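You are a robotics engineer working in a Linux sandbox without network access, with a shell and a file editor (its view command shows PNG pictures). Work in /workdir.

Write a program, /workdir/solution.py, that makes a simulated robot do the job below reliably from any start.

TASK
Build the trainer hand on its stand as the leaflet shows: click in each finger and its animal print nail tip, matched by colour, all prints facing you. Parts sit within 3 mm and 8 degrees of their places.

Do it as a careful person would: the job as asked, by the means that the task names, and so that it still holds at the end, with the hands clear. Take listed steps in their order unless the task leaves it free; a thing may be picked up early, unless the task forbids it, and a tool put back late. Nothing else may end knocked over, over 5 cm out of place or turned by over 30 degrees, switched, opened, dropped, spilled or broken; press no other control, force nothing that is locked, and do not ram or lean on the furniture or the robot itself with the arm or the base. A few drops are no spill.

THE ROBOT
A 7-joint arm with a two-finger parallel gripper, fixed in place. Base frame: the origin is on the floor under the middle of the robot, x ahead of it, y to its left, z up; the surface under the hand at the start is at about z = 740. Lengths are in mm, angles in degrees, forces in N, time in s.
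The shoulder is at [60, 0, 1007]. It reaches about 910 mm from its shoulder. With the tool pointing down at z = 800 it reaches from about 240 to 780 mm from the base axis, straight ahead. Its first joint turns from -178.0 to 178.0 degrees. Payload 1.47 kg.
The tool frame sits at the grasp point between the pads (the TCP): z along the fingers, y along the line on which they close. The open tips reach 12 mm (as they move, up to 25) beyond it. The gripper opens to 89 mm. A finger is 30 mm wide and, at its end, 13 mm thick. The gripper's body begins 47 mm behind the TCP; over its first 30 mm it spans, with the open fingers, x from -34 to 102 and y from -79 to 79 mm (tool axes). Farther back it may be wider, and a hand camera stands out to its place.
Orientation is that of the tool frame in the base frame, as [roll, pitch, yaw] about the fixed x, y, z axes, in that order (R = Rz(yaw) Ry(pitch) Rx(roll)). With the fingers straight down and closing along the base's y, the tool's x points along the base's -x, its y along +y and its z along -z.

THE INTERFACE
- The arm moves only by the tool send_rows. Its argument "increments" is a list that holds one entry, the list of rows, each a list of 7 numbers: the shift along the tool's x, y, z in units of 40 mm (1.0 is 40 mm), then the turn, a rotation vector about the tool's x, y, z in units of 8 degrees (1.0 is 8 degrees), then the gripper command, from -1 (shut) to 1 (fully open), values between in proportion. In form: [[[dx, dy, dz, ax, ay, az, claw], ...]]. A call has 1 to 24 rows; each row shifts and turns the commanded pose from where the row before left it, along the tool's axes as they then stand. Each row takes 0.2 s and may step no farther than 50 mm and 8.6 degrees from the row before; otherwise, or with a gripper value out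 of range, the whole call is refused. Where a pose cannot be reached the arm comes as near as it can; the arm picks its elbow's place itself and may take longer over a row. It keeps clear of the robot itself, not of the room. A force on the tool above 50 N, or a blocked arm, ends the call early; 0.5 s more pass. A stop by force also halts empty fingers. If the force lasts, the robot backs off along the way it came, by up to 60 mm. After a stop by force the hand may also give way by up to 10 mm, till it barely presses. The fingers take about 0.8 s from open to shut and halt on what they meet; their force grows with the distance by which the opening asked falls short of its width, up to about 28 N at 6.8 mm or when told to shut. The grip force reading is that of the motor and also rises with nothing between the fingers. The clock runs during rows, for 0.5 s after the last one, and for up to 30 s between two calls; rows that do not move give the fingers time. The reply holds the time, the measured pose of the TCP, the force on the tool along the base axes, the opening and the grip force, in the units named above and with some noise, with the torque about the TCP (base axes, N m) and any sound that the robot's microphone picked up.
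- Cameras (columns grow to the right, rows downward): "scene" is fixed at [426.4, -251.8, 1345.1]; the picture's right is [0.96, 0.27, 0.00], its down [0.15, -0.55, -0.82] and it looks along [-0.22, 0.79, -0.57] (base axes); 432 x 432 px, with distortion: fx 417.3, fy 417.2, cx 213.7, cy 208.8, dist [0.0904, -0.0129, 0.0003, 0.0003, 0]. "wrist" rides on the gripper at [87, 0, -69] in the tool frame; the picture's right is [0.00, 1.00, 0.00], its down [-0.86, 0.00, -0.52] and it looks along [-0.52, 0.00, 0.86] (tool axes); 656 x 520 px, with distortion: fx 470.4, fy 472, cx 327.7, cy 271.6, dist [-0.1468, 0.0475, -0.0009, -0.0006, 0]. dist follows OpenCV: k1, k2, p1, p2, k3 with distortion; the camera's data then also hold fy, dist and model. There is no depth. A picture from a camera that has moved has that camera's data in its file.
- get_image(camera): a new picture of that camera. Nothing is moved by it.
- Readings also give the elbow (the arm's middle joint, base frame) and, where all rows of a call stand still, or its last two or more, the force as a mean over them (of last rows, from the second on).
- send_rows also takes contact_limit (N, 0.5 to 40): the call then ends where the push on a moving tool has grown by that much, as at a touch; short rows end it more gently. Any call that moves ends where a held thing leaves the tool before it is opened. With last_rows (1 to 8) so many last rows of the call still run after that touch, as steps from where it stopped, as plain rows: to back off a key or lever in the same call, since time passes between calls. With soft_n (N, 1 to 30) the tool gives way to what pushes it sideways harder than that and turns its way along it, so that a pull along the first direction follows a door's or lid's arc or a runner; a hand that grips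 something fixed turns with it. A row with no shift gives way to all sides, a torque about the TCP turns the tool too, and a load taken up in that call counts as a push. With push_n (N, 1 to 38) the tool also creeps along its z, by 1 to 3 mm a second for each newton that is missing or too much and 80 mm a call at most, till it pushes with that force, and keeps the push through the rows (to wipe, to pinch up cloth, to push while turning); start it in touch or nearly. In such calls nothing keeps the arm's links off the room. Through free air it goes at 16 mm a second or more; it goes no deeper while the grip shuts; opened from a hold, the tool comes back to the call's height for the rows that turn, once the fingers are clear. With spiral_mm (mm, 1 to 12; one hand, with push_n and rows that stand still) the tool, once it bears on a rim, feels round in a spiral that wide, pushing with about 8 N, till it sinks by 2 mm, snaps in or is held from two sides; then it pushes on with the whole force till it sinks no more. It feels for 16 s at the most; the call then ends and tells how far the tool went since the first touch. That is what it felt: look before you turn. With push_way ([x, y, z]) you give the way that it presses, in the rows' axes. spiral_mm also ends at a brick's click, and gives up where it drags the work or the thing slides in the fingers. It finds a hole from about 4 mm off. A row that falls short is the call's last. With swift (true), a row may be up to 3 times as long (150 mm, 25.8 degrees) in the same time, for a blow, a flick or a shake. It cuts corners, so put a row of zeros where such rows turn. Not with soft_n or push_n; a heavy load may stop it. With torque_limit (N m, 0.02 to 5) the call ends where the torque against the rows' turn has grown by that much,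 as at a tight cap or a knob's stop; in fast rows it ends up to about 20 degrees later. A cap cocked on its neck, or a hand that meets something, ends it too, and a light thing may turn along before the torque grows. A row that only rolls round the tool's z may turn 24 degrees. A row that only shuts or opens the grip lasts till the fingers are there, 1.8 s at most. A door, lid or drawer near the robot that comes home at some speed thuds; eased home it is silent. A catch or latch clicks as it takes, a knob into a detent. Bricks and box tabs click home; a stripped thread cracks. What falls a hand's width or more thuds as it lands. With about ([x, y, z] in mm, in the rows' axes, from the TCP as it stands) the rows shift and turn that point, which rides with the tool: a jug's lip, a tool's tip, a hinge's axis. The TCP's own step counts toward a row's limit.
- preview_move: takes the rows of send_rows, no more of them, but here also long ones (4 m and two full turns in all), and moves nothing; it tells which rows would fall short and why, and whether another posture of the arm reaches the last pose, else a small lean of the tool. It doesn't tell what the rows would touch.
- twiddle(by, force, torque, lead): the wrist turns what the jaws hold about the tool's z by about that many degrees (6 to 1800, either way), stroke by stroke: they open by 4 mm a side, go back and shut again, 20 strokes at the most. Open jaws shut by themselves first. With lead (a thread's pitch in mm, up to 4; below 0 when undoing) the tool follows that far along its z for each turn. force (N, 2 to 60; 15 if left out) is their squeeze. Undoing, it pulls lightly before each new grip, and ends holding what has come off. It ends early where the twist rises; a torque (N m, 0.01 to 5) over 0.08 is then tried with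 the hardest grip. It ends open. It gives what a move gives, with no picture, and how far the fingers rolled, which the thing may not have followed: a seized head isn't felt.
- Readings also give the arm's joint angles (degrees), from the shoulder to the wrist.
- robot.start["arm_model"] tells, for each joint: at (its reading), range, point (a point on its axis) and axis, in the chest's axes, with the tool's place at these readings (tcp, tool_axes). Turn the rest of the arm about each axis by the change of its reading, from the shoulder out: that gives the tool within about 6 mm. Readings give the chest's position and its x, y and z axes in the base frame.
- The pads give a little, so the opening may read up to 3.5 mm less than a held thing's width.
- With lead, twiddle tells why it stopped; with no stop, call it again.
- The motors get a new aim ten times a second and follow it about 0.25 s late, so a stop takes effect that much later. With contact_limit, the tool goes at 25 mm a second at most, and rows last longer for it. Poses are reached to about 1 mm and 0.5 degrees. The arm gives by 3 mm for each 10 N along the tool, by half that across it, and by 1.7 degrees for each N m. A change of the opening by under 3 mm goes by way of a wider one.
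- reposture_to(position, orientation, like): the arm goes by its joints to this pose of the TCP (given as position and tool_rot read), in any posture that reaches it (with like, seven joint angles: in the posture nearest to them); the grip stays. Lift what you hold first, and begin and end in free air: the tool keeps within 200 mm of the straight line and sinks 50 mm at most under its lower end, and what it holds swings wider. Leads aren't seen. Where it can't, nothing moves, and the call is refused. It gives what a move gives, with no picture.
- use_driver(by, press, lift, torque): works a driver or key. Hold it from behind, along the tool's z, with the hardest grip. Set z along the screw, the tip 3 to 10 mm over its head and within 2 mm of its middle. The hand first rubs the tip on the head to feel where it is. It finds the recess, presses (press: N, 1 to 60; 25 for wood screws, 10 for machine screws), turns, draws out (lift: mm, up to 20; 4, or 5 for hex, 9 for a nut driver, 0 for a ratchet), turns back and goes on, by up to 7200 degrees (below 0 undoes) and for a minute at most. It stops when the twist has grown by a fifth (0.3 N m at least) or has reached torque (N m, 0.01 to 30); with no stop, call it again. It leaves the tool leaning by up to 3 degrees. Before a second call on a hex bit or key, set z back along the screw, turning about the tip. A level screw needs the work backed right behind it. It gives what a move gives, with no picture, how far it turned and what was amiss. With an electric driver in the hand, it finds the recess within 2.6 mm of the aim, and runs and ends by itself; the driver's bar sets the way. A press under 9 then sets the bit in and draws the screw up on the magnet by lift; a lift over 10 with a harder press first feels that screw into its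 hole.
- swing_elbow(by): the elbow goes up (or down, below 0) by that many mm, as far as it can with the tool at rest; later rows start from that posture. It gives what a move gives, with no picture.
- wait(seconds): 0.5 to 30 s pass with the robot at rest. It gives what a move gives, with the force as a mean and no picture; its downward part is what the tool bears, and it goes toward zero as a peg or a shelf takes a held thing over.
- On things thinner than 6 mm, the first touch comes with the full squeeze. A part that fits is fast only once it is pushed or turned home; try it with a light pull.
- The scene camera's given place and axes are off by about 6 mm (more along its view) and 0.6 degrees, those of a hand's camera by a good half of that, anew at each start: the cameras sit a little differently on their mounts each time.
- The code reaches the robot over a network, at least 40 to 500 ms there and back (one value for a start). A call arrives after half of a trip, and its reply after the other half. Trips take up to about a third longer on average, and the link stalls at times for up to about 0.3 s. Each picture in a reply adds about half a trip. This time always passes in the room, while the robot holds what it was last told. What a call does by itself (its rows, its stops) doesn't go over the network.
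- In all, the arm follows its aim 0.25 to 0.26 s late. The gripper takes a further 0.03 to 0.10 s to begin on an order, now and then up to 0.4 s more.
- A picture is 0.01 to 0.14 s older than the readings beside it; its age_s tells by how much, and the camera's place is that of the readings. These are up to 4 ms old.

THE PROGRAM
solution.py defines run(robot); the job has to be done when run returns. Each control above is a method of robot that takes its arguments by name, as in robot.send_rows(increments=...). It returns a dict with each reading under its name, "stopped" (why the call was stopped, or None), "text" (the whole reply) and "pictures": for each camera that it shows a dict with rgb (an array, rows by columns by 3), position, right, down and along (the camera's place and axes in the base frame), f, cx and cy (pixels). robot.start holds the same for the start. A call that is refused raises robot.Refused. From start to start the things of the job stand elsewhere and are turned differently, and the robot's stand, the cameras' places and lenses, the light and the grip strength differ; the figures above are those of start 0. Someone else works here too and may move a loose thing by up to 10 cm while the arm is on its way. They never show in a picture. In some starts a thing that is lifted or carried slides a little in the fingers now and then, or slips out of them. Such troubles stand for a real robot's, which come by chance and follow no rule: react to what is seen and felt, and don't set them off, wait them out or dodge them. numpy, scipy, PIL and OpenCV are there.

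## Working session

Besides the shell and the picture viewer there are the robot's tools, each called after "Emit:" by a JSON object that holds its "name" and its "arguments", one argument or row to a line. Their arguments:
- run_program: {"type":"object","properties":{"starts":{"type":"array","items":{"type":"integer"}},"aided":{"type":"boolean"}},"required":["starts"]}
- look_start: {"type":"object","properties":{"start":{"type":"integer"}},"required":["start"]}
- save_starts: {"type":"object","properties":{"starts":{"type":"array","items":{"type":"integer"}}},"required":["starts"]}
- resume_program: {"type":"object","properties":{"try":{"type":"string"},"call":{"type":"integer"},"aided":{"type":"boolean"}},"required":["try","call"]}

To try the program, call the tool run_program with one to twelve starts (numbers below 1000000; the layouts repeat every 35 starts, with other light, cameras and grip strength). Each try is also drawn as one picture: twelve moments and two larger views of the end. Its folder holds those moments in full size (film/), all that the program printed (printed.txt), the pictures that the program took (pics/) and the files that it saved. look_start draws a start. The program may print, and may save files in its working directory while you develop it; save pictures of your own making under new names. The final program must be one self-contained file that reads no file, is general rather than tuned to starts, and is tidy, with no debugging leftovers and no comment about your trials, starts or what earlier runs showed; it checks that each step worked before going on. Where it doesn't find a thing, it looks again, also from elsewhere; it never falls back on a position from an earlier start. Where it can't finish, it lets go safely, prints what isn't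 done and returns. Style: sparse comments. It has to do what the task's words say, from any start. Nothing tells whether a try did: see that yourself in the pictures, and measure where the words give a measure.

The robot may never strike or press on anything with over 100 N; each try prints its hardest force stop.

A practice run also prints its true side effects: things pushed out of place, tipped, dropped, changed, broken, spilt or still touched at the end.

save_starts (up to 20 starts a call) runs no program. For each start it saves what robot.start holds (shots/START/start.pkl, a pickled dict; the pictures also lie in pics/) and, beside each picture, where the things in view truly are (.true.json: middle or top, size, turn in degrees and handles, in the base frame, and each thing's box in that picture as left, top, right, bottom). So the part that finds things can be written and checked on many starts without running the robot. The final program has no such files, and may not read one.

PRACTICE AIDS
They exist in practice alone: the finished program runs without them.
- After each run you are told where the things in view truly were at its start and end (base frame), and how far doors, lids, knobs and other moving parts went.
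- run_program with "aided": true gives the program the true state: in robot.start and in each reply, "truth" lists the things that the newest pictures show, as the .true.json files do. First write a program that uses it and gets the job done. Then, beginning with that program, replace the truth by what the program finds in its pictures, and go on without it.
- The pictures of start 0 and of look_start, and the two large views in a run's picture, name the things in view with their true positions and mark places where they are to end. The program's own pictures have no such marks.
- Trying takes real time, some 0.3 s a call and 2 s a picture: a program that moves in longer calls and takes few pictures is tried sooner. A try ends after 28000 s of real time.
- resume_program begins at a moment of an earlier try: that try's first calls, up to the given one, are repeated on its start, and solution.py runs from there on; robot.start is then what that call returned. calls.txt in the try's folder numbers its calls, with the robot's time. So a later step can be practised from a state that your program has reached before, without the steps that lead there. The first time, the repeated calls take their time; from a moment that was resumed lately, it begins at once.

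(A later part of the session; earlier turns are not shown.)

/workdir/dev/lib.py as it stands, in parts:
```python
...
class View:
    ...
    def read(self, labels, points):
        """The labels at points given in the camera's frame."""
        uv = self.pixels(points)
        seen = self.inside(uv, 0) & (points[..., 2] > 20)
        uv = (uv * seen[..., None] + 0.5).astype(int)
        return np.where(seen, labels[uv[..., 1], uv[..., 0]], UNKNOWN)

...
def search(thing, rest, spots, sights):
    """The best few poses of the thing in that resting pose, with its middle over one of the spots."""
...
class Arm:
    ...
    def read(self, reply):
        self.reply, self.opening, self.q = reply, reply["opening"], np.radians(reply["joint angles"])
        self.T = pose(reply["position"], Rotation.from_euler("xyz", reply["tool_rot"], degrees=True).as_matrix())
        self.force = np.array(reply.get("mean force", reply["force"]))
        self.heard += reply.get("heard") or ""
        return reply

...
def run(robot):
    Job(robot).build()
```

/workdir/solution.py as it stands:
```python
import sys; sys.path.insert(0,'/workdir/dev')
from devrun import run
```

Emit:
{"name": "run_program", "arguments": {
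  "starts": [177,146,148,144],
  "aided": true
}}

```text
start 177: the program ran to its end; ended at 647 s after 243 calls; force stops 0; side effects: ph palm on the floor; picture: runs/035_start177/film.png
truly, at the start (base frame, mm): hand stand middle [279.0, 500.0, 761.0], turned -132.0 degrees; trainer palm middle [221.0, 689.0, 802.0], turned -83.0 degrees; trainer thumb middle [511.0, 513.0, 750.0], turned -124.0 degrees; leopard nail tip middle [483.0, 338.0, 771.0], turned -46.0 degrees; trainer index finger middle [352.0, 593.0, 750.0], turned -39.0 degrees; zebra nail tip middle [409.0, 414.0, 771.0], turned -46.0 degrees; trainer middle finger middle [363.0, 680.0, 789.0], turned -45.0 degrees; tiger nail tip middle [507.0, 312.0, 771.0], turned -46.0 degrees; trainer ring finger middle [457.0, 586.0, 786.0], turned -45.0 degrees; snake nail tip middle [458.0, 363.0, 771.0], turned -46.0 degrees; trainer little finger middle [480.0, 695.0, 749.0], turned 122.0 degrees; cheetah nail tip middle [434.0, 389.0, 771.0], turned -46.0 degrees
truly, at the end (base frame, mm): hand stand middle [279.0, 500.0, 761.0], turned -132.0 degrees; trainer palm middle [-116.0, 583.0, 16.0], turned -28.0 degrees; trainer thumb middle [401.0, 647.0, 778.0], turned 133.0 degrees; leopard nail tip middle [483.0, 338.0, 771.0], turned -46.0 degrees; trainer index finger middle [431.0, 617.0, 785.0], turned 135.0 degrees; zebra nail tip middle [409.0, 414.0, 771.0], turned -46.0 degrees; trainer middle finger middle [366.0, 681.0, 789.0], turned -45.0 degrees; tiger nail tip middle [507.0, 312.0, 771.0], turned -46.0 degrees; trainer ring finger middle [460.0, 587.0, 786.0], turned -45.0 degrees; snake nail tip middle [458.0, 363.0, 771.0], turned -46.0 degrees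; trainer little finger middle [480.0, 695.0, 749.0], turned 122.0 degrees; cheetah nail tip middle [434.0, 389.0, 771.0], turned -46.0 degrees; finger holder middle [398.0, 650.0, 750.0], turned -45.0 degrees; tip holder middle [458.0, 363.0, 750.0], turned -46.0 degrees
Setback: the palm slipped out
Not fitted: palm, thumb, index finger, little finger, ring finger, middle finger, leopard nail tip, cheetah nail tip, zebra nail tip, snake nail tip, tiger nail tip

start 146: the program ran to its end; ended at 1728 s after 861 calls; force stops 0; side effects: none; picture: runs/035_start146/film.png
truly, at the start (base frame, mm): hand stand middle [249.0, 513.0, 761.0], turned 126.0 degrees; trainer palm middle [131.0, 650.0, 802.0], turned 116.0 degrees; trainer thumb middle [319.0, 575.0, 753.0], turned 103.0 degrees; leopard nail tip middle [407.0, 290.0, 771.0], turned -67.0 degrees; trainer index finger middle [390.0, 660.0, 750.0], turned -153.0 degrees; zebra nail tip middle [366.0, 387.0, 771.0], turned -67.0 degrees; trainer middle finger middle [292.0, 680.0, 789.0], turned -45.0 degrees; tiger nail tip middle [421.0, 258.0, 771.0], turned -67.0 degrees; trainer ring finger middle [387.0, 586.0, 786.0], turned -45.0 degrees; snake nail tip middle [393.0, 323.0, 771.0], turned -67.0 degrees; trainer little finger middle [327.0, 646.0, 778.0], turned -45.0 degrees; cheetah nail tip middle [379.0, 355.0, 771.0], turned -67.0 degrees
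truly, at the end (base frame, mm): hand stand middle [250.0, 513.0, 761.0], turned 141.0 degrees; trainer palm middle [239.0, 522.0, 820.0], turned -38.0 degrees; trainer thumb middle [198.0, 554.0, 861.0], turned -37.0 degrees; leopard nail tip middle [191.0, 553.0, 886.0], turned -34.0 degrees; trainer index finger middle [223.0, 535.0, 905.0], turned -37.0 degrees; zebra nail tip middle [218.0, 533.0, 937.0], turned -37.0 degrees; trainer middle finger middle [241.0, 520.0, 912.0], turned -37.0 degrees; tiger nail tip middle [238.0, 517.0, 948.0], turned -36.0 degrees; trainer ring finger middle [260.0, 506.0, 906.0], turned -38.0 degrees; snake nail tip middle [257.0, 502.0, 939.0], turned -39.0 degrees; trainer little finger middle [279.0, 491.0, 895.0], turned -39.0 degrees; cheetah nail tip middle [280.0, 484.0, 920.0], turned -40.0 degrees; tip holder middle [389.0, 323.0, 750.0], turned -66.0 degrees; finger holder middle [323.0, 649.0, 750.0], turned -45.0 degrees
Setback: the palm slipped out
Setback: the palm is not where it was
Setback: the arm did not get there
Setback: the zebra nail tip slipped out
Setback: the snake nail tip slipped out
Setback: the tiger nail tip slipped out
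The hand is built.

start 148: the program ran to its end; ended at 2608 s after 1360 calls; force stops 0; side effects: ph cheetah on the floor; picture: runs/035_start148/film.png
truly, at the start (base frame, mm): hand stand middle [295.0, 373.0, 761.0], turned -46.0 degrees; trainer palm middle [229.0, 489.0, 802.0], turned 46.0 degrees; trainer thumb middle [145.0, 376.0, 750.0], turned 156.0 degrees; leopard nail tip middle [518.0, 302.0, 771.0], turned -62.0 degrees; trainer index finger middle [344.0, 466.0, 750.0], turned 61.0 degrees; zebra nail tip middle [468.0, 395.0, 771.0], turned -62.0 degrees; trainer middle finger middle [328.0, 574.0, 789.0], turned -45.0 degrees; tiger nail tip middle [535.0, 271.0, 771.0], turned -62.0 degrees; trainer ring finger middle [422.0, 480.0, 786.0], turned -45.0 degrees; snake nail tip middle [501.0, 333.0, 771.0], turned -62.0 degrees; trainer little finger middle [444.0, 559.0, 749.0], turned -87.0 degrees; cheetah nail tip middle [484.0, 364.0, 771.0], turned -62.0 degrees; finger holder middle [359.0, 543.0, 750.0], turned -45.0 degrees; tip holder middle [501.0, 333.0, 750.0], turned -62.0 degrees
truly, at the end (base frame, mm): hand stand middle [295.0, 373.0, 761.0], turned -46.0 degrees; trainer palm middle [285.0, 383.0, 820.0], turned -49.0 degrees; trainer thumb middle [251.0, 422.0, 861.0], turned -47.0 degrees; leopard nail tip middle [244.0, 422.0, 886.0], turned -45.0 degrees; trainer index finger middle [271.0, 398.0, 905.0], turned -48.0 degrees; zebra nail tip middle [266.0, 398.0, 937.0], turned -48.0 degrees; trainer middle finger middle [287.0, 381.0, 912.0], turned -49.0 degrees; tiger nail tip middle [283.0, 378.0, 948.0], turned -48.0 degrees; trainer ring finger middle [302.0, 363.0, 906.0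], turned -48.0 degrees; snake nail tip middle [300.0, 359.0, 939.0], turned -49.0 degrees; trainer little finger middle [319.0, 345.0, 895.0], turned -49.0 degrees; tip holder middle [470.0, 306.0, 750.0], turned -39.0 degrees; finger holder middle [359.0, 543.0, 750.0], turned -45.0 degrees
Setback: the palm slipped out
Setback: the leopard nail tip slipped out
Setback: the cheetah nail tip slipped out
Setback: the zebra nail tip slipped out
Setback: the zebra nail tip slipped out
Setback: the snake nail tip slipped out
Setback: the tiger nail tip slipped out
Setback: the tiger nail tip slipped out
Setback: the leopard nail tip is not where it was
Setback: the leopard nail tip is not where it was
Setback: the leopard nail tip slipped out
Setback: the leopard nail tip slipped out
Setback: the leopard nail tip slipped out
Setback: the cheetah nail tip slipped out
Setback: the arm has no room
Setback: the snake nail tip slipped out
Not fitted: cheetah nail tip

start 144: the program ran to its end; ended at 2154 s after 1007 calls; force stops 0; side effects: none; picture: runs/035_start144/film.png
truly, at the start (base frame, mm): hand stand middle [267.0, 500.0, 761.0], turned 68.0 degrees; trainer palm middle [154.0, 615.0, 802.0], turned 8.0 degrees; trainer thumb middle [306.0, 768.0, 750.0], turned 44.0 degrees; leopard nail tip middle [476.0, 331.0, 771.0], turned -56.0 degrees; trainer index finger middle [447.0, 622.0, 750.0], turned -152.0 degrees; zebra nail tip middle [417.0, 419.0, 771.0], turned -56.0 degrees; trainer middle finger middle [277.0, 677.0, 789.0], turned -42.0 degrees; tiger nail tip middle [496.0, 302.0, 771.0], turned -56.0 degrees; trainer ring finger middle [376.0, 587.0, 786.0], turned -42.0 degrees; snake nail tip middle [456.0, 361.0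, 771.0], turned -56.0 degrees; trainer little finger middle [343.0, 703.0, 748.0], turned 7.0 degrees; cheetah nail tip middle [437.0, 390.0, 771.0], turned -56.0 degrees; purple stacking jar middle [614.0, 204.0, 756.0], turned 135.0 degrees; tip holder middle [457.0, 361.0, 750.0], turned -56.0 degrees; tower lid middle [677.0, 281.0, 747.0], turned 135.0 degrees; marble foot middle [727.0, 105.0, 751.0], turned -45.0 degrees
truly, at the end (base frame, mm): hand stand middle [267.0, 500.0, 761.0], turned 140.0 degrees; trainer palm middle [256.0, 509.0, 820.0], turned -38.0 degrees; trainer thumb middle [215.0, 540.0, 861.0], turned -37.0 degrees; leopard nail tip middle [209.0, 539.0, 887.0], turned -37.0 degrees; trainer index finger middle [240.0, 521.0, 905.0], turned -36.0 degrees; zebra nail tip middle [235.0, 519.0, 937.0], turned -35.0 degrees; trainer middle finger middle [258.0, 507.0, 912.0], turned -38.0 degrees; tiger nail tip middle [255.0, 504.0, 948.0], turned -35.0 degrees; trainer ring finger middle [277.0, 493.0, 906.0], turned -37.0 degrees; snake nail tip middle [275.0, 488.0, 939.0], turned -38.0 degrees; trainer little finger middle [297.0, 478.0, 895.0], turned -37.0 degrees; cheetah nail tip middle [297.0, 472.0, 920.0], turned -38.0 degrees; finger holder middle [316.0, 629.0, 750.0], turned -44.0 degrees; tip holder middle [453.0, 359.0, 750.0], turned -54.0 degrees
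Setback: the palm slipped out
Setback: a closer look shows no way to grip the little finger
Setback: the leopard nail tip slipped out
Setback: the cheetah nail tip slipped out
Setback: the snake nail tip slipped out
Setback: the tiger nail tip slipped out
REFUSED reposture_to it found no way there; nothing moved
REFUSED reposture_to it found no way there; nothing moved
Setback: the arm has no room
The hand is built.
```

```bash
cd /workdir; cp dev/lib.py solution.py; /tmp/py - <<'E'
import glob,re
for f in sorted(glob.glob('/workdir/runs/035*/out.txt')):
    L=open(f).read().split('\n'); run=f.split('/')[-2]
    for i,l in enumerate(L):
        m=re.search(r'TROUBLE the (\w+) nail tip slipped out (\d+)s p\[([^\]]*)\]',l)
        if m and 'TROUBLE the %s nail tip slipped'%m[1] not in L[i-1]:
            nxt=next((x for x in L[i:] if 'locate '+m[1] in x and 'TRUE' in x),'')
            print(run[-3:],i,m[1],'forced' if any('DROP' in x for x in L[i-3:i]) else 'NAT',[round(float(v)) for v in m[3].split(',')],nxt.split('TRUE')[-1])
E
grep -n -E "see#[0-9]+ tip holder|locate tip holder" runs/035_start148/out.txt | awk -F'd\\[' '{split($2,a,"]"); split(a[1],b," "); if (b[1]^2+b[2]^2>9 || $0~/locate/) print}' | cut -c1-130; grep -n "TROUBLE" runs/035_start14[468]/out.txt | grep -v slipped | cut -c1-150
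```

```text
144 233 leopard forced [444, 449, 864] @365 [485 457 742] y57 t90
144 289 cheetah forced [340, 517, 992] @467 [402 624 742] y112 t89
144 330 snake forced [354, 580, 1001] @525 [503 599 742] y-143 t90
144 355 tiger forced [335, 596, 906] @565 [362 586 762] y-36 t89
146 247 zebra forced [287, 629, 991] @415 [279 602 742] y-70 t89
146 271 snake forced [332, 598, 912] @454 [346 613 762] y-180 t90
146 348 tiger forced [405, 539, 863] @593 [424 395 742] y-28 t90
148 190 leopard forced [453, 371, 865] @317 [469 372 762] y-71 t89
148 214 cheetah forced [363, 380, 995] @351 [376 375 742] y122 t89
148 238 zebra NAT [353, 482, 874] @387 [381 447 742] y117 t90
148 281 zebra NAT [536, 313, 823] @458 [557 324 742] y101 t90
148 363 snake forced [385, 439, 1015] @579 [377 396 742] y-105 t89
148 391 tiger forced [506, 328, 864] @614 [495 315 762] y-177 t89
148 436 tiger NAT [392, 396, 995] @677 [376 477 742] y22 t89
148 529 leopard NAT [246, 488, 1047] @833 [263 538 742] y24 t90
148 631 cheetah NAT [286, 408, 1033] @1015 [183 389 2] y159 t90
4:   locate tip holder ('[501 333 750]', -62, '[-0.00 -0.00 1.00]', None) TRUE@10 [501 333 750] y-62 t0
478:   see#89 tip holder 0.04 d[-3.0 0.1 -0.0] r[-0.0 -0.0 -3.8] 
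480:   locate tip holder ('[467 316 750]', -48, '[-0.00 0.01 1.00]', None) TRUE@723 [467 316 750] y-48 t0
635:   see#115 tip holder 0.89 d[5.1 -7.7 -0.2] r[-0.2 0.0 5.4] 
runs/035_start144/out.txt:89:  !! TROUBLE a closer look shows no way to grip the little finger 297s p[343.7, 706.9, 815.7] f[-0.1  0.1 -0. ] m[0.01, -
runs/035_start144/out.txt:534:  !! TROUBLE the arm has no room 1803s p[353.7, 546.2, 812.2] f[ 0.1  0.2 -0.3] m[0.01, 0.0, -0.03] o0.0 {}
runs/035_start146/out.txt:92:  !! TROUBLE the palm is not where it was 334s p[38.5, 634.5, 827.8] f[ 0.1 -0.   0.5] m[0.02, 0.03, -0.02] o88.5 {}
runs/035_start146/out.txt:134:  !! TROUBLE the arm did not get there 467s p[343.7, 546.3, 817.8] f[ 0.2  0.1 -0.4] m[0.02, 0.01, -0.04] o21.0 {}
runs/035_start148/out.txt:475:  !! TROUBLE the leopard nail tip is not where it was 1365s p[403.8, 333.1, 813.9] f[ 0.  -0.1  0. ] m[0.03, 0.01, 0.0] 
runs/035_start148/out.txt:492:  !! TROUBLE the leopard nail tip is not where it was 1425s p[399.4, 325.7, 812.8] f[-0.1  0.2  0.2] m[-0.01, 0.01, 0.02
runs/035_start148/out.txt:647:  !! TROUBLE the arm has no room 1974s p[378.5, 405.9, 812.4] f[ 0.  -0.4 -0.1] m[0.0, 0.03, -0.01] o0.0 {}
```

```bash
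cd /workdir; /tmp/lg 035_start148 188 213 | cut -c1-120; echo ...; /tmp/lg 035_start148 455 500 | cut -c1-130; echo ...;  /tmp/lg 035_start148 590 640 | cut -c1-130
```

```text
188:PLACE leopardN thumb @520s call 294
189:DROP leopardN f0.21 [453 371 865]
  dz1.1 525s p[453.4, 370.8, 865.1] o0.0 
191: !! TROUBLE the leopardN slipped out 525s p[453.4, 370.8, 865.1] o0.0 
192:SURVEY @527s call 299
 see#53 tip holder 0.59 d[-0.7 0.1 0] r[0 0 -0.7] 
196:CHECK_HAND @540s call 311
 locate leopardN False TRUE@317 [469 372 762] y-71 t89
 locate leopardN [469 372 760], 109, [0.01 1.00 -0.03], None TRUE@317 [469 372 762] y-71 t89
201:EXAMINE leopardN @559s call 317
 locate leopardN [469 372 762], -71, [-0.00 -1.00 0.03], None TRUE@322 [469 372 762] y-71 t89
 plan leopardN [] 2.9s
 plan cheetahN [little t0 w3 c0.0] 0.4s
207:TAKE cheetahN @568s call 322
 see#56 cheetahN 0.43 d[-0.5 -0.4 0] r[-0.1 -0.4 -0.2] 
 plan cheetahN [little t0 w3 c0.0] 0.2s
  dz-0.4 581s p[484.3, 363.4, 803.9] o2.9 
212:PLACE cheetahN little @583s call 329
213:DROP cheetahN f0.83 [362 380 995]
...
 plan cheetahN [] 2.1s
 plan snakeN [] 1.9s
 plan tigerN [] 2.5s
458:DRAG leopardN @1314s call 683
 cl1.5 dz4.6 1337s p[469.3, 372.1, 787.9] o0.0 stop10 the force on the
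 push_n: 3 dz-0.4 1338s p[462.5, 368.4, 787.5] o0.0 
 push_n: 3 dz0.0 1340s p[454.9, 364.0, 787.5] o0.0 
 push_n: 3 dz0.3 1342s p[447.2, 359.5, 787.8] o0.0 
 push_n: 3 dz-0.3 1343s p[439.4, 354.1, 787.5] o0.0 
 push_n: 3 dz-0.4 1345s p[431.7, 349.7, 787.1] o0.0 
 push_n: 3 dz-0.3 1346s p[423.9, 344.6, 786.8] o0.0 
 push_n: 3 dz0.0 1348s p[417.0, 340.4, 786.8] o0.0 
 push_n: 3 dz-0.1 1350s p[409.1, 336.1, 786.7] o0.0 
469:EXAMINE leopardN @1351s call 700
 locate leopardN [402 330 741], -121, [-0.04 -1.00 0.06], None TRUE@706 [402 330 742] y-122 t89
 plan leopardN [table t86 w36 c0.0] 2.3s
473:TAKE leopardN @1358s call 706
 see#89 leopardN 0.05 d[-1.4 -0.2 0.4] r[-5.8 -0.4 -3.1] 
475: !! TROUBLE the leopardN is not where it was 1365s p[403.8, 333.1, 813.9] o48.6 
476:SURVEY @1367s call 711
 see#89 tip holder 0.04 d[-3.0 0.1 0] r[0 0 -3.8] 
 locate tip holder [467 316 750], -48, [-0.00 0.01 1.00], None TRUE@723 [467 316 750] y-48 t0
481:CHECK_HAND @1381s call 723
 locate leopardN [402 330 741], -121, [-0.01 -1.00 0.01], None TRUE@729 [402 330 742] y-122 t89
485:EXAMINE leopardN @1407s call 729
 locate leopardN [402 330 741], -121, [-0.05 -1.00 0.03], None TRUE@736 [402 330 742] y-122 t89
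 plan leopardN [table t88 w36 c0.0, table t88 w36 c0.0] 2.1s
490:TAKE leopardN @1419s call 736
 see#92 leopardN 0.00 d[-0.1 0.3 -0.1] r[0 0 0.1] 
492: !! TROUBLE the leopardN is not where it was 1425s p[399.4, 325.7, 812.8] o43.0 
493:SURVEY @1428s call 741
497:CHECK_HAND @1443s call 755
 locate leopardN False TRUE@761 [363 274 742] y-126 t89
...
 locate leopardN [418 367 770], -43, [-0.00 0.01 1.00], tip holder TRUE@934 [418 366 771] y-44 t0
 plan leopardN [thumb t12 w4 c0.8] 1.3s
593:TAKE leopardN @1772s call 934
 plan leopardN [thumb t12 w4 c0.8] 1.1s
  dz0 1794s p[415.9, 368.3, 803.5] o3.0 
598:PLACE leopardN thumb @1796s call 948
 cl3 dz7.0 1810s p[238.9, 422.8, 923.4] o3.0 stop4 the force on the
 push_n: 8, spiral_mm: 3 dz-7.1 1813s p[238.3, 427.0, 916.3] o3.0 stop8 it sank and bear, the tool went since the first touch: [-0
 plan cheetahN [] 3.3s
 plan snakeN [] 3.2s
 plan tigerN [] 3.0s
611:DRAG cheetahN @1818s call 959
 cl1.5 dz5.6 1857s p[380.1, 374.6, 771.8] o0.2 stop9 the force on the
 push_n: 3 dz-0.5 1858s p[380.6, 366.6, 771.3] o0.2 
 push_n: 3 dz0.1 1860s p[380.1, 358.4, 771.4] o0.2 
 push_n: 3 dz0.0 1861s p[380.1, 349.9, 771.4] o0.2 
 push_n: 3 dz0.1 1863s p[380.4, 341.0, 771.5] o0.2 
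 push_n: 3 dz-0.3 1864s p[380.7, 332.8, 771.2] o0.2 
 push_n: 3 dz0.2 1866s p[380.2, 323.4, 771.4] o0.2 
 push_n: 3 dz-0.1 1868s p[380.2, 315.8, 771.3] o0.2 
 push_n: 3 dz-0.1 1869s p[380.3, 306.3, 771.2] o0.2 
622:EXAMINE cheetahN @1871s call 974
 locate cheetahN [375 307 741], 122, [0.01 -1.00 0.01], None TRUE@985 [376 307 742] y122 t89
 plan cheetahN [table t89 w36 c0.0] 6.8s
626:TAKE cheetahN @1888s call 985
 see#115 cheetahN 0.86 d[0.3 0.8 0.4] r[1.0 -1.5 5.5] 
 plan cheetahN [table t88 w36 c0.0] 2.0s
 cl1.5 dz2.9 1905s p[376.8, 305.1, 767.5] o48.5 stop11 the force on the
631:PLACE cheetahN @1908s call 994
632: !! TROUBLE the cheetahN slipped out 1915s p[286.3, 408.5, 1033.3] o32.3 stopped: the held thing left the tool; the commanded 
633:SURVEY @1917s call 998
 see#115 tip holder 0.89 d[5.1 -7.7 -0.2] r[-0.2 0 5.4] 
637:CHECK_HAND @1930s call 1009
 locate cheetahN False TRUE@1015 [183 389 2] y159 t90
```

```bash
cd /workdir; ls; wc -l solution.py dev/src/*.py; cmp solution.py dev/lib.py && echo same; cat dev/stress.txt; awk 'length>120' solution.py | wc -l
```

```text
dev
pics
runs
shots
solution.py
start0
  2172 solution.py
    89 dev/src/a_geometry.py
   250 dev/src/b_models.py
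   284 dev/src/c_vision.py
   301 dev/src/d_arm.py
   293 dev/src/e_bench.py
   295 dev/src/f_plan.py
   660 dev/src/g_job.py
  4344 total
same
dict(P=1,N=0.7)
0
```

```bash
cd /workdir/dev; cat src/g_job.py
```

```text
# ---------------------------------------------------------------- the job

SURVEY = [(610, 80, 100), (610, 55, 100), (610, 30, 100), (470, 40, 90), (470, 70, 90)]
PEG_PLAY = 6.0
TRIES = 20


class Job:
    def __init__(self, robot):
        self.arm, self.bench, self.table = Arm(robot), Bench(), None
        self.load = self.rest = None
        self.surveys, self.stale, self.clues = 0, True, []
        self.part, self.tool = self.bench.palm, None
        self.setbacks, self.failed, self.parked, self.errands = Counter(), [], 0, {}
        self.unsure, self.fumbles = set(), 0
        self.fingers = [self.bench.fingers[c] for c in (YELLOW, WHITE, PINK, GREEN, ORANGE)]
        self.nails = [self.bench.nails[c] for c in (YELLOW, PINK, WHITE, GREEN, ORANGE)]

    # ------------------------------------------------------------ looking

    def go(self, goal, detours=()):
        done = self.arm.travel(goal, self.bench.hazards(), self.load, detours)
        self.check_load()
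        if not done:
            raise Trouble("the arm did not get there")

    def look_at(self, point, azimuth=None, away=220, elevation=80):
        """A picture of the point, from the first of several places that the arm gets to."""
        azimuth = bearing(self.arm.kin.shoulder - point) if azimuth is None else azimuth
        for farther, steeper, aside in product((0, 70, 150), (0, 15, 30), (0, 35, -35)):
            goal = looking(point, azimuth + aside, elevation + steeper, away + farther)
            cloud, ends = self.bench.hazards(), self.arm.kin.postures(goal)
            if ends and self.arm.gap(goal, ends[0], cloud, self.load) > 25 and self.arm.route(goal, cloud, self.load):
                self.go(goal)
                return self.arm.picture()
        raise Trouble("there is no place to look from")

    def open_wide(self):
        """Clears the camera's view of the jaws, first rising till there is room for that."""
        arm = self.arm
        for _ in range(4):
            if hand_gap(arm.aim, OPEN, self.bench.hazards()) < 12:
                arm.line(shifted(arm.aim, UP * 40), 20)
        arm.width = OPEN

    def survey(self):
        """Looks over the whole table, each time from other places, and finds what is not known."""
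        arm, bench = self.arm, self.bench
        aside, self.surveys = (0, 9, -9)[self.surveys % 3], self.surveys + 1
        first = self.table is None
        if first:
            arm.line(arm.kin.drawn_in(shifted(arm.aim, UP * max(TABLE + 360 - arm.aim[2, 3], 0))))
        if not self.load:
            self.open_wide()
        views = []
        for r, azimuth, elevation in SURVEY:
            point = heading(azimuth + aside) * r + [arm.kin.shoulder[0], 0, TABLE]
            if arm.travel(looking(point, azimuth + aside + 180, elevation, 450), bench.hazards(), self.load):
                views.append(arm.picture())
            self.check_load()
        if len(views) < 3:
            raise Trouble("the table could not be looked over")
        if first:
            arm.tint[:] = table_tint(views)
            bench.calibrate(views)
        self.table = Table(views)
        large = [thing for thing in bench.things if thing not in bench.nails]
        clues, self.clues = self.clues, []
        self.unsure |= {part for part in bench.handled if part.T is None}
        for thing in large:
            if thing.T is not None and not (thing.held or thing.fast) and bench.inspect(thing, views) < 0.4:
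                bench.lose(thing)
        for thing in large:
            if thing.T is None and not thing.fast:
                bench.locate(thing, views + clues, self.table.spots)
                bench.join()
            if first and thing is bench.finger_holder:
                bench.calibrate(views)
        if not bench.known():
            raise Trouble("no part of the kit is in sight")
        bench.room = self.table.obstacles(views, [t for t in bench.known() if not t.held])
        if bench.stand.T is not None and not bench.stand.fast:
            self.look_at_stand()
        elif bench.stand.T is not None and any(part.T is None for part in self.fingers + self.nails):
            self.check_hand()
        if first:
            bench.calibrate(views)
        self.find_nails(views + clues)
        bench.room = self.table.obstacles(views, [t for t in bench.known() if not t.held])
        self.stale = False

    def look_at_stand(self):
        stand = self.bench.stand
        view = self.look_at(apply(stand.T, UP * STAND_PEG))
        self.confirm(stand, view)
        stand.T = upright(stand.T[:3, 3], peg_yaw(view, stand.T))
        stand.views += [view]

    def check_hand(self):
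        """Looks at the hand from the front: fitted parts have to show in their places, and lost ones may."""
        bench, palm = self.bench, self.bench.palm
        view = self.look_at(apply(palm.T, [-10, 0, 130]), bearing(palm.T[:, 1]), 280, 45)
        self.confirm(palm, view)
        for part in self.fingers + self.nails:
            base, seat = bench.home(part)
            if part.fast and not bench.shows(part, view):
                part.fast, self.part = False, part
                self.give_up_on(part, f"the {part.name} does not show in its place")
            if part.T is None and not part.fast and self.in_place(base):
                part.put(base.T @ seat, base)
                if not bench.shows(part, view) or bench.inspect(part, [view]) < 0.3:
                    part.put(None)

    def find_nails(self, views):
        bench, holder = self.bench, self.bench.tip_holder
        lost = [nail for nail in bench.things if nail in bench.nails and nail.T is None and not nail.fast]
        if lost and holder.T is not None:
            view = self.look_at(apply(holder.T, UP * 35), bearing(-holder.T[:, 1]), 260, 55)
            self.confirm(holder, view)
            lost = [nail for nail in lost if not bench.locate(nail, [view], self.table.spots[:0])]
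        for nail in lost:
            bench.locate(nail, views, self.table.spots)

    def examine(self, part):
        """Finds a part anew in close pictures from two sides; if it isn't there, they help the next survey."""
        self.part, point, bench = part, part.middle, self.bench
        self.unsure.discard(part)
        self.open_wide()
        azimuth = bearing(self.arm.kin.shoulder - point) + 20 * self.surveys % 60 - 20
        views = [self.look_at(point, azimuth + aside, 170 + part.mesh.radius, 60) for aside in (45, -45)]
        for base in (bench.tip_holder, bench.finger_holder):
            before = base.T
            near = before is not None and distance(before, pose(point)) < base.mesh.radius
            if near and bench.inspect(base, views) < 0.5:
                base.T = before
        base, T = bench.ghosts[part] = part.base, part.T
        if not bench.locate(part, views, self.table.spots[norm(self.table.spots - point[:2], axis=1) < 90]):
            part.put(T, base)
            part.views = views
            if bench.inspect(part, views) < 0.6:
                self.clues, part.T = views, T
                self.give_up_on(part, f"a closer look does not show the {part.name}")
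        bench.inspect(part, views, True)

    def confirm(self, thing, view, look_alikes=False):
        """Refits the thing to the view, which has to show it, unless it sits on the hand, where it may be hidden."""
        if thing.base and thing.base.root is self.bench.palm:
            self.confirm(thing.base, view)
            before = thing.T
            if self.bench.inspect(thing, [view]) < 0.4:
                thing.T = before
        elif self.bench.inspect(thing, [view], look_alikes) < 0.27:
            self.clues = [view]
            self.give_up_on(thing, f"the {thing.name} is not where it was")

    def give_up_on(self, thing, why):
        """Forgets the thing's place, so that it is looked for anew."""
        self.bench.lose(thing)
        self.stale = True
        raise Trouble(why)

    def glance(self):
        """A picture from where the arm is, which also tells whether anything in it was moved."""
        view = self.arm.picture()
        for thing in self.bench.gone(view):
            self.give_up_on(thing, f"the {thing.name} was moved")
        return view

    # ------------------------------------------------------------ handling

    def check_load(self):
        part, opening = self.load, self.arm.opening
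        if part and opening < self.arm.width + 1.2:
            self.load = self.tool = None
            part.put(None)
            self.give_up_on(part, f"the {part.name} slipped out")
        if part and opening < 0.4 * part.held.width:
            part.held.width, self.fumbles = opening, max(self.fumbles, 2)
            raise Trouble(f"the {part.name} turned in the jaws")

    def widest(self, part, tool, grasp):
        """The widest opening round the part that still has room."""
        cloud = self.bench.cloud(part)
        for play in (14, 10, 7, 5)[int(grasp.width < 50):]:
            if min(hand_gap(shifted(tool, UP * z), grasp.width + 2 * play, cloud) for z in (0, 20, HOVER)) > 4:
                break
        else:
            play = PLAY
        return min(grasp.width + 2 * min(play, 14 - 8 * grasp.touch), OPEN)

    def approach(self, part, grasp, choose):
        """Goes over the part and looks closely, till the grasp then chosen is the one that the hand is over."""
        home = self.bench.home(part)[0]
        for _ in range(4):
            self.tool = tool = part.T @ grasp.T
            self.arm.width = self.widest(part, tool, grasp)
            self.go(shifted(tool, UP * HOVER))
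            self.tool, view = None, self.glance()
            self.confirm(part, view, True)
            if part.base is home:
                part.T = upright(part.T[:3, 3], bearing(home.T[:, 0]))
            grasp, self.tool = choose(), tool
            if grasp is None:
                break
            if alike(tool, part.T @ grasp.T):
                return grasp
        raise Trouble(f"a closer look shows no way to grip the {part.name}")

    def head_for(self, tool):
        """Notes the pose that the tool is about to go down to, where the arm as it stands must have room."""
        self.tool, q = tool, self.arm.kin.track(tool, self.arm.q, relax=0)
        if q is None or self.arm.kin.links_gap(q, self.bench.cloud()) < 7:
            raise Trouble("the arm has no room")

    def take(self, part, grasp, choose):
        arm, grasp = self.arm, self.approach(part, grasp, choose)
        tool = part.T @ grasp.T
        self.head_for(tool)
        arm.width = opening = self.widest(part, tool, grasp)
        arm.settle(shifted(tool, UP * 30))
        if not arm.line(shifted(tool, UP * (1 + 4 * grasp.touch)), 5, contact_limit=3):
            self.give_up_on(part, f"the jaws met something on their way to the {part.name}")
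        if grasp.touch:
            arm.settle(shifted(tool, UP * 4))
            if not arm.line(shifted(tool, -UP * 4), 0.7, contact_limit=1.5):
                floor = TABLE + hand_heights(arm.T, opening)[:2].min()
                part.T = shifted(part.T, UP * (floor - apply(part.T, part.mesh.V)[:, 2].min()))
        else:
            arm.settle(tool)
        # a hard squeeze on its edges would shoot a nail tip out of the jaws
        arm.grip(max(grasp.width - 4, 0) * grasp.touch, 2)
        least = (0.8 if part is self.bench.palm else 0.96) * grasp.width - 4
        if not max(least, arm.width + 1.2) < arm.opening < grasp.width + 3:
            arm.grip(opening)
            if grasp.touch:
                self.unsure.add(part)
                raise Trouble(f"the jaws found no hold on the {part.name}")
            self.give_up_on(part, f"the jaws missed the {part.name}")
        centred = pose(Y * -(inv(arm.T) @ tool)[1, 3]) @ inv(arm.T) @ part.T
        self.load, self.rest, grasp.T, self.fumbles = part, part.T, inv(centred), 0
        self.bench.handled[part] = part.T
        if part is self.bench.palm:
            self.bench.stand.put(self.bench.stand.T)
        part.put(centred, held=grasp)

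    def let_go(self, base=None, seat=None):
        """Leaves the held part in the base's seat, or where it is, and draws the jaws off upwards."""
        arm, part = self.arm, self.load
        opening, by_wrist = self.widest(part, arm.T, part.held), part is self.bench.palm and not part.held.square
        part.put(base.T @ seat if base else arm.T @ part.T, base)
        self.load = self.tool = None
        self.bench.join()
        arm.grip(opening)
        arm.line(arm.aim @ pose(-UP * 50 * by_wrist), 10)
        arm.line(shifted(arm.aim, UP * HOVER), 10, 2)
        return arm.picture()

    def pick(self, part, grasp):
        """Lifts the part, or presses it home if it sits in its own seat already."""
        home, seat = self.bench.home(part)
        seated = part.base is home
        self.take(part, grasp, lambda: next((move[0] for move in self.moves(part)), None))
        if seated:
            return self.set_down(home, seat, True)
        self.arm.line(shifted(self.arm.aim, UP * HOVER), 10)
        self.check_load()

    def depth(self, base):
        """How far the held part goes into the base."""
        if base is self.bench.stand:
            return STAND_PEG - STAND_TOP
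        return -self.load.mesh.V[:, 2].min() if base else 0

    def over(self, base, seat, height):
        """The tool's pose with the held part that high over a seat of the base, or of the table."""
        return shifted(base.T @ seat if base else seat, UP * height) @ inv(self.load.T)

    def height(self, base, seat):
        return self.arm.T[2, 3] - self.over(base, seat, 0)[2, 3]

    def check_grip(self, view):
        """Refits the held part; one that seems to have slid is looked at again, with less behind it in the picture."""
        arm, bench, part = self.arm, self.bench, self.load
        before, points, eye = part.T, part.cloud, CAMERA[:3, 3]
        rays = cKDTree(unit(points - eye))

        def clutter(T):
            return (rays.query(unit(apply(inv(T), bench.cloud()) - eye), distance_upper_bound=0.05)[0] < 1).sum()

        share = bench.inspect(part, [view])
        if (share < 0.3 or norm(part.cloud - points, axis=1).max() > 2) and clutter(arm.aim):
            part.T = before
            aside = [shifted(arm.aim, UP * 20 + 60 * heading(azimuth)) for azimuth in range(0, 360, 45)]
            self.go(next((T for T in sorted(aside, key=clutter) if arm.route(T, bench.hazards(), part)), arm.aim))
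            share = bench.inspect(part, [arm.picture()])
        part.T = part.T if share > 0.3 else before
        part.held.T = inv(part.T)
        return share > 0.3

    def from_behind(self, goal):
        """Ways to a pose over the hand that stay low for long and keep away from the table's edge."""
        palm, ways = self.bench.palm.T, []
        start = shifted(self.arm.aim, palm[:3, 1] * 30 + UP * 15)
        down = UP * (start[2, 3] - goal[2, 3])
        for azimuth, far, right, up in product((90, 60, 30), (120, 100, 145), (110, 190), (10, 45)):
< truncated lines 306-355 >
...ver(base, aside, depth + 3), 0.5)
            arm.line(self.over(base, aside, end), 3, contact_limit=3)
            for way in (1, -1, 1):
                height, path = self.height(base, seat), [arm.aim]
                if not max(depth - 7, end + 1) < height < depth + 2.5:
                    break
                for i, z in enumerate(np.arange(height, end, -0.35)):
                    fade = min((z - end) / 5, 1)
                    wiggled = shifted(aside, heading(75 * i * way) * fade * depth / 10)
                    path += between(path[-1], self.over(base, spun(wiggled, twists[i * way % 10] * fade), z))
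                arm.follow(path[1:], contact_limit=8)
            self.check_load()
            if not depth - 6 < self.height(base, seat) < depth + 2.5:
                break
        if self.height(base, seat) > depth - 6:
            self.failed.append(self.tool)
            self.stale |= part is self.bench.palm
            raise Trouble(f"the {part.name} did not go in")

    def peck_in(self, base, seat):
        """Finds the slot by light touches, since a nail tip that is held by its edges swivels when it is pushed."""
        arm = self.arm
        for y in (0, 1, -1, 2, -2, 0.5, -0.5, 3, -3):
            aside = shifted(seat, Y * y)
            arm.settle(self.over(base, aside, NAIL_TAB + 2), 0.6, 3)
            self.check_load()
            arm.line(self.over(base, aside, 1), 0.7, contact_limit=1.8)
            self.check_load()
            if self.height(base, seat) < NAIL_TAB / 2:
                return
            arm.line(shifted(arm.aim, UP * 3), 3)
        raise Trouble(f"the {self.load.name} did not go in")

    def drag(self, part):
        """Draws a lying part that can't be gripped into the open, under the tip of a jaw."""
        arm, way = self.arm, self.planner(part).drag()
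        if way is None:
            return False
        (tool, arm.width, by), self.part = way, part
        self.tool = tool
        self.go(shifted(tool, UP * HOVER))
        self.head_for(tool)
        if arm.line(shifted(tool, UP * 8), 5, contact_limit=3):
            arm.settle(shifted(tool, UP * 5))
        if not arm.line(shifted(tool, -UP * 5), 0.7, contact_limit=1.5):
            start, steps = arm.T, int(norm(by) / 8)
            for _ in range(steps):
                self.press(3, between(arm.aim, shifted(arm.aim, by / steps), 2))
                if arm.T[2, 3] < start[2, 3] - 6 or norm(arm.force[:2]) > 8:
                    break
            part.T = shifted(part.T, (arm.T - start)[:3, 3] * [1, 1, 0] / (1 + (part in self.fingers)))
        arm.line(shifted(arm.aim, UP * HOVER), 10)
        self.failed.append(tool)
        self.tool = None
        self.unsure.add(part)
        return True

    def press(self, force, path=None, **options):
        self.arm.follow(path or [self.arm.aim] * 4, push_n=force, push_way=(-self.arm.aim[2, :3]).tolist(), **options)

    def holds(self):
        """Whether the held part resists a light pull."""
        start = self.arm.aim
        held_back = not self.arm.line(shifted(start, UP * 6), 2, contact_limit=1.6)
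        self.arm.line(start, 2, 1)
        return held_back

    def set_down(self, base, seat, clicks):
        """Lowers the held part onto the table or into the seat, where it may have to be pressed till it clicks."""
        arm, part, depth = self.arm, self.load, self.depth(base)
        arm.heard, free = "", arm.force[2] < 2.5

        def snapped():
            return "snap" in arm.heard

        for below in (2, 6, 12):
            free = free and arm.line(self.over(base, seat, -below), 3, contact_limit=3) and not snapped()
        self.check_load()
        if free or self.height(base, seat) > depth + (10 if base else 15):
            self.stale = True
            raise Trouble(f"the {part.name} did not come down where it should")
        if base and self.height(base, seat) > 2.5 and not snapped():
            self.press(8, [arm.aim] * 8, **{"spiral_mm": 3} if self.height(base, seat) > depth - 2.5 else {})
        if clicks and not snapped():
            self.press(14)
        if arm.force[2] > 2.5:
            self.press(1)
        self.check_load()
        fast = clicks and (snapped() or (self.height(base, seat) < 2.5 and self.holds()))
        if base and not fast and (clicks or self.height(base, seat) > depth / 2):
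            self.stale |= part is self.bench.palm
            raise Trouble(f"the {part.name} did not go in")
        self.leave(base, seat, fast)

    def leave(self, base, seat, fast):
        part, square, view = self.load, self.load.held.square, self.let_go(base, seat)
        part.fast = fast
        may_fall = base is None and (square or part in self.nails) and part is not self.bench.palm
        if may_fall or base is self.bench.tip_holder:
            self.unsure.add(part)
        else:
            self.confirm(part, view, base is None)

    def back_off(self):
        """Draws the tool up and out of whatever it is in."""
        arm = self.arm
        arm.take_aim()
        if arm.gap(arm.aim, arm.q, self.bench.cloud(), self.load) < 15 or arm.T[2, 3] < TABLE + 300:
            with suppress(Trouble):
                arm.line(shifted(arm.aim, UP * 30), 10)
                arm.line(arm.kin.drawn_in(shifted(arm.aim, UP * 20)), 20)
            arm.take_aim()

    # ------------------------------------------------------------ the steps

    def front(self):
        """The yaw at which the prints face the robot across the table's edge."""
        return self.table.yaw + wrap(bearing(self.bench.stand.T[:, 3]) - 90 - self.table.yaw) / 2

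    def in_place(self, part):
        return self.bench.stand.fast or part.base is self.bench.stand if part is self.bench.palm else part.fast

    def planner(self, part, caution=0):
        return Planner(self.bench, self.table, self.arm, part, self.failed, caution)

    def moves(self, part, caution=0):
        """The moves that bring the part home, or to its holder while its home is not ready."""
        bench = self.bench
        base, seat = bench.home(part)
        if part.T is None or (part is bench.palm and base.T is None):
            return []
        if part is bench.palm and abs(wrap(bearing(base.T[:, 0]) - self.front())) > 90:
            base.T = spun(base.T, 180)
        ready = part is bench.palm or (self.in_place(base) and base.T is not None)
        waiting = [] if part.base else bench.holes(part, (0, 180))
        goals = self.errands.get(part) or ([(base, base.T @ seat)] if ready else waiting)
        planner, rest = self.planner(part, caution), self.rest if part.held else part.T
        if part in self.nails and face_up(rest):
            goals = planner.flips()
        if goals and part.base is base:
            grasp = planner.easiest(goals[0][1], [grasp for grasp in top_grasps(bench, part) if grasp.square])
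            return [(grasp, *goals[0])] * bool(grasp)
        return planner.plan(goals, rest) if goals else []

    def step(self, parts):
        """Does the next thing towards fitting one of the parts; False if there is no way for any."""
        for part in parts:
            if part in self.unsure and part.T is not None and part.base is not self.bench.home(part)[0]:
                self.examine(part)
                return True
            moves = self.moves(part)
            if moves:
                self.part, (grasp, base, T) = part, moves[0]
                self.setbacks[part] += 0.25
                self.place(base, T) if part.held else self.pick(part, grasp)
                return True
        return False

    def shut_in(self):
        """The fingers that could not be fetched once the palm is on its stand, or only by way of their holder."""
        bench = self.bench
        left = [finger for finger in self.fingers if finger.T is not None and not finger.fast]
        before = [(thing, thing.T, thing.base) for thing in [bench.palm] + left]
        bench.palm.put(upright(apply(bench.stand.T, UP * STAND_TOP), self.front()), bench.stand)
        for _ in range(len(left)):
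            ways = ((finger, [base for _, base, _ in self.moves(finger, 1)]) for finger in left)
            finger = next((finger for finger, way in ways if way and bench.finger_holder not in way), None)
            if finger is None:
                break
            finger.put(bench.palm.T @ bench.home(finger)[1], bench.palm)
            left.remove(finger)
        for thing, T, base in before:
            thing.put(T, base)
        return left

    def make_way(self, part):
        """Sends a finger that stands in the part's way to another hole; False if that doesn't help."""
        holder = self.bench.finger_holder
        for other in [finger for finger in self.fingers if finger.base is holder and finger is not part]:
            T = other.T
            for _, hole in self.bench.holes(other):
                other.T = hole
                helps, other.T = distance(hole, T) > 10 and self.moves(part), T
                if helps:
                    self.errands = {other: [(holder, hole), (holder, spun(hole, 180))]}
                    return self.step([other])
        return False

    def fetch_first(self):
        """Does the next thing towards standing the shut-in fingers in their holder; False if there is none."""
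        self.errands, self.parked = {}, self.parked + 1
        return self.parked < 2 * TRIES and any(self.step([part]) or self.make_way(part) for part in self.shut_in())

    def face_front(self):
        """Turns the stand by the palm, which then goes back to the middle of its play on the peg."""
        arm, bench, stand, palm = self.arm, self.bench, self.bench.stand, self.bench.palm
        self.part, planner = stand, self.planner(palm)
        by = wrap(self.front() - bearing(stand.T[:, 0]))

        def effort(grasp):
            outward = (spun(palm.T, by / 2) @ grasp.T)[:2, 0] @ unit(palm.T[:2, 3])
            return grasp.cost - 5 * outward + max(planner.effort(spun(palm.T, k * by), grasp) for k in (0, 0.5, 1))

        grasp = min(top_grasps(bench, palm), key=effort)
        if effort(grasp) == np.inf:
            raise Trouble("there is no room to turn the stand")
        self.take(palm, grasp, lambda: grasp)
        axis, start, over = pose(stand.T[:3, 3]), arm.aim, by + np.sign(by) * PEG_PLAY
        for yaws in (np.linspace(0, over, int(abs(over) / 5) + 2), np.linspace(over, by, 4)):
            if not arm.follow([spun(axis, yaw) @ inv(axis) @ start for yaw in np.r_[yaws, yaws[-1]]]):
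                break
        stand.T = spun(stand.T, bearing((arm.T @ palm.T)[:, 0]) - bearing(stand.T[:, 0]))
        self.confirm(palm, self.let_go(*bench.home(palm)))

    def advance(self):
        """Does the next thing that is to be done; False when nothing is left that can be done."""
        bench, palm = self.bench, self.bench.palm
        todo = [[part for part in parts if not self.in_place(part) and self.setbacks[part] < TRIES
                 and (part is palm or self.in_place(bench.home(part)[0]))]
                for parts in ([palm], self.fingers, self.nails)]
        parts = next((parts for parts in todo if parts), [])
        if self.stale and self.load is not palm:  # a held palm blocks the view
            self.survey()
        elif self.load:
            if self.stale or self.setbacks[self.load] >= TRIES or self.fumbles > 2 or not self.step([self.load]):
                self.put_down()
        elif bench.stand.T is None:
            self.setbacks[palm] += 2
            self.stale = True
            return self.setbacks[palm] < TRIES
        elif parts == [palm] and self.fetch_first():
            pass
        elif self.in_place(palm) and self.askew() and self.setbacks[bench.stand] < 3:
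            self.face_front()
        elif not parts:
            if self.in_place(palm):
                self.part = palm
                self.open_wide()
                self.check_hand()
            return False
        elif not self.step(parts):
            self.setbacks.update(parts * 2)
            if not any(self.free(part) for part in parts if part.T is not None and part.base is None):
                self.stale = True
                for part in parts:
                    bench.lose(part)
        return True

    def free(self, part):
        """Tries to make a way for a part on the table that can't be gripped."""
        before = part.T
        if not part.views or norm(part.views[0].T[:3, 3] - part.middle) > 350:
            self.examine(part)
        return (not alike(before, part.T) and self.moves(part)) or (not part.standing and self.drag(part))

    def askew(self):
        built = any(finger.fast for finger in self.fingers)
        return abs(wrap(self.front() - bearing(self.bench.stand.T[:, 0]))) > (30 if built else 12)

    def put_down(self):
        """Sets the held part down on a free place, or failing that, lowers it there as it is held."""
        self.part = part = self.load
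        self.setbacks[part] += 0.25
        planner = self.planner(part)
        places = [T for _, T in planner.clearings(self.rest, True)]
        efforts = [planner.effort(T, part.held, 0.1) + k // 12 for k, T in enumerate(places)]
        if min(efforts, default=np.inf) < np.inf and self.fumbles < 8 and self.setbacks[part] < 2 * TRIES:
            return self.place(None, places[int(np.argmin(efforts))])
        for T in places[::len(places) // 4 + 1]:
            by = (apply(T, part.mesh.middle) - apply(self.arm.aim, part.middle)) * [1, 1, 0]
            if self.arm.travel(shifted(self.arm.aim, by), self.bench.hazards(), part):
                break
        self.put_down_here()
        self.give_up_on(part, f"the {part.name} could not be set down properly")

    def put_down_here(self):
        with suppress(Trouble):
            self.arm.line(shifted(self.arm.aim, UP * (TABLE - self.arm.aim[2, 3])), 10, contact_limit=3)
        self.arm.take_aim()
        self.let_go()

    def build(self):
        for _ in range(30 * TRIES):
            try:
                if not self.advance():
                    break
            except Exception as trouble:
                print("Setback:", trouble)
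                self.stale |= not isinstance(trouble, Trouble)
                self.setbacks[self.part] += 1
                self.fumbles += 1
                self.failed += [self.tool] * (self.tool is not None)
                self.tool, self.errands = None, {}
                self.back_off()
            if self.setbacks[self.part] > 3 * TRIES:
                break
        with suppress(Trouble):
            if self.load:
                self.put_down_here()
        self.back_off()
        left = [part.name for part in [self.bench.palm] + self.fingers + self.nails if not self.in_place(part)]
        print("Not fitted: " + ", ".join(left) if left else "The hand is built.")


def run(robot):
    Job(robot).build()
```

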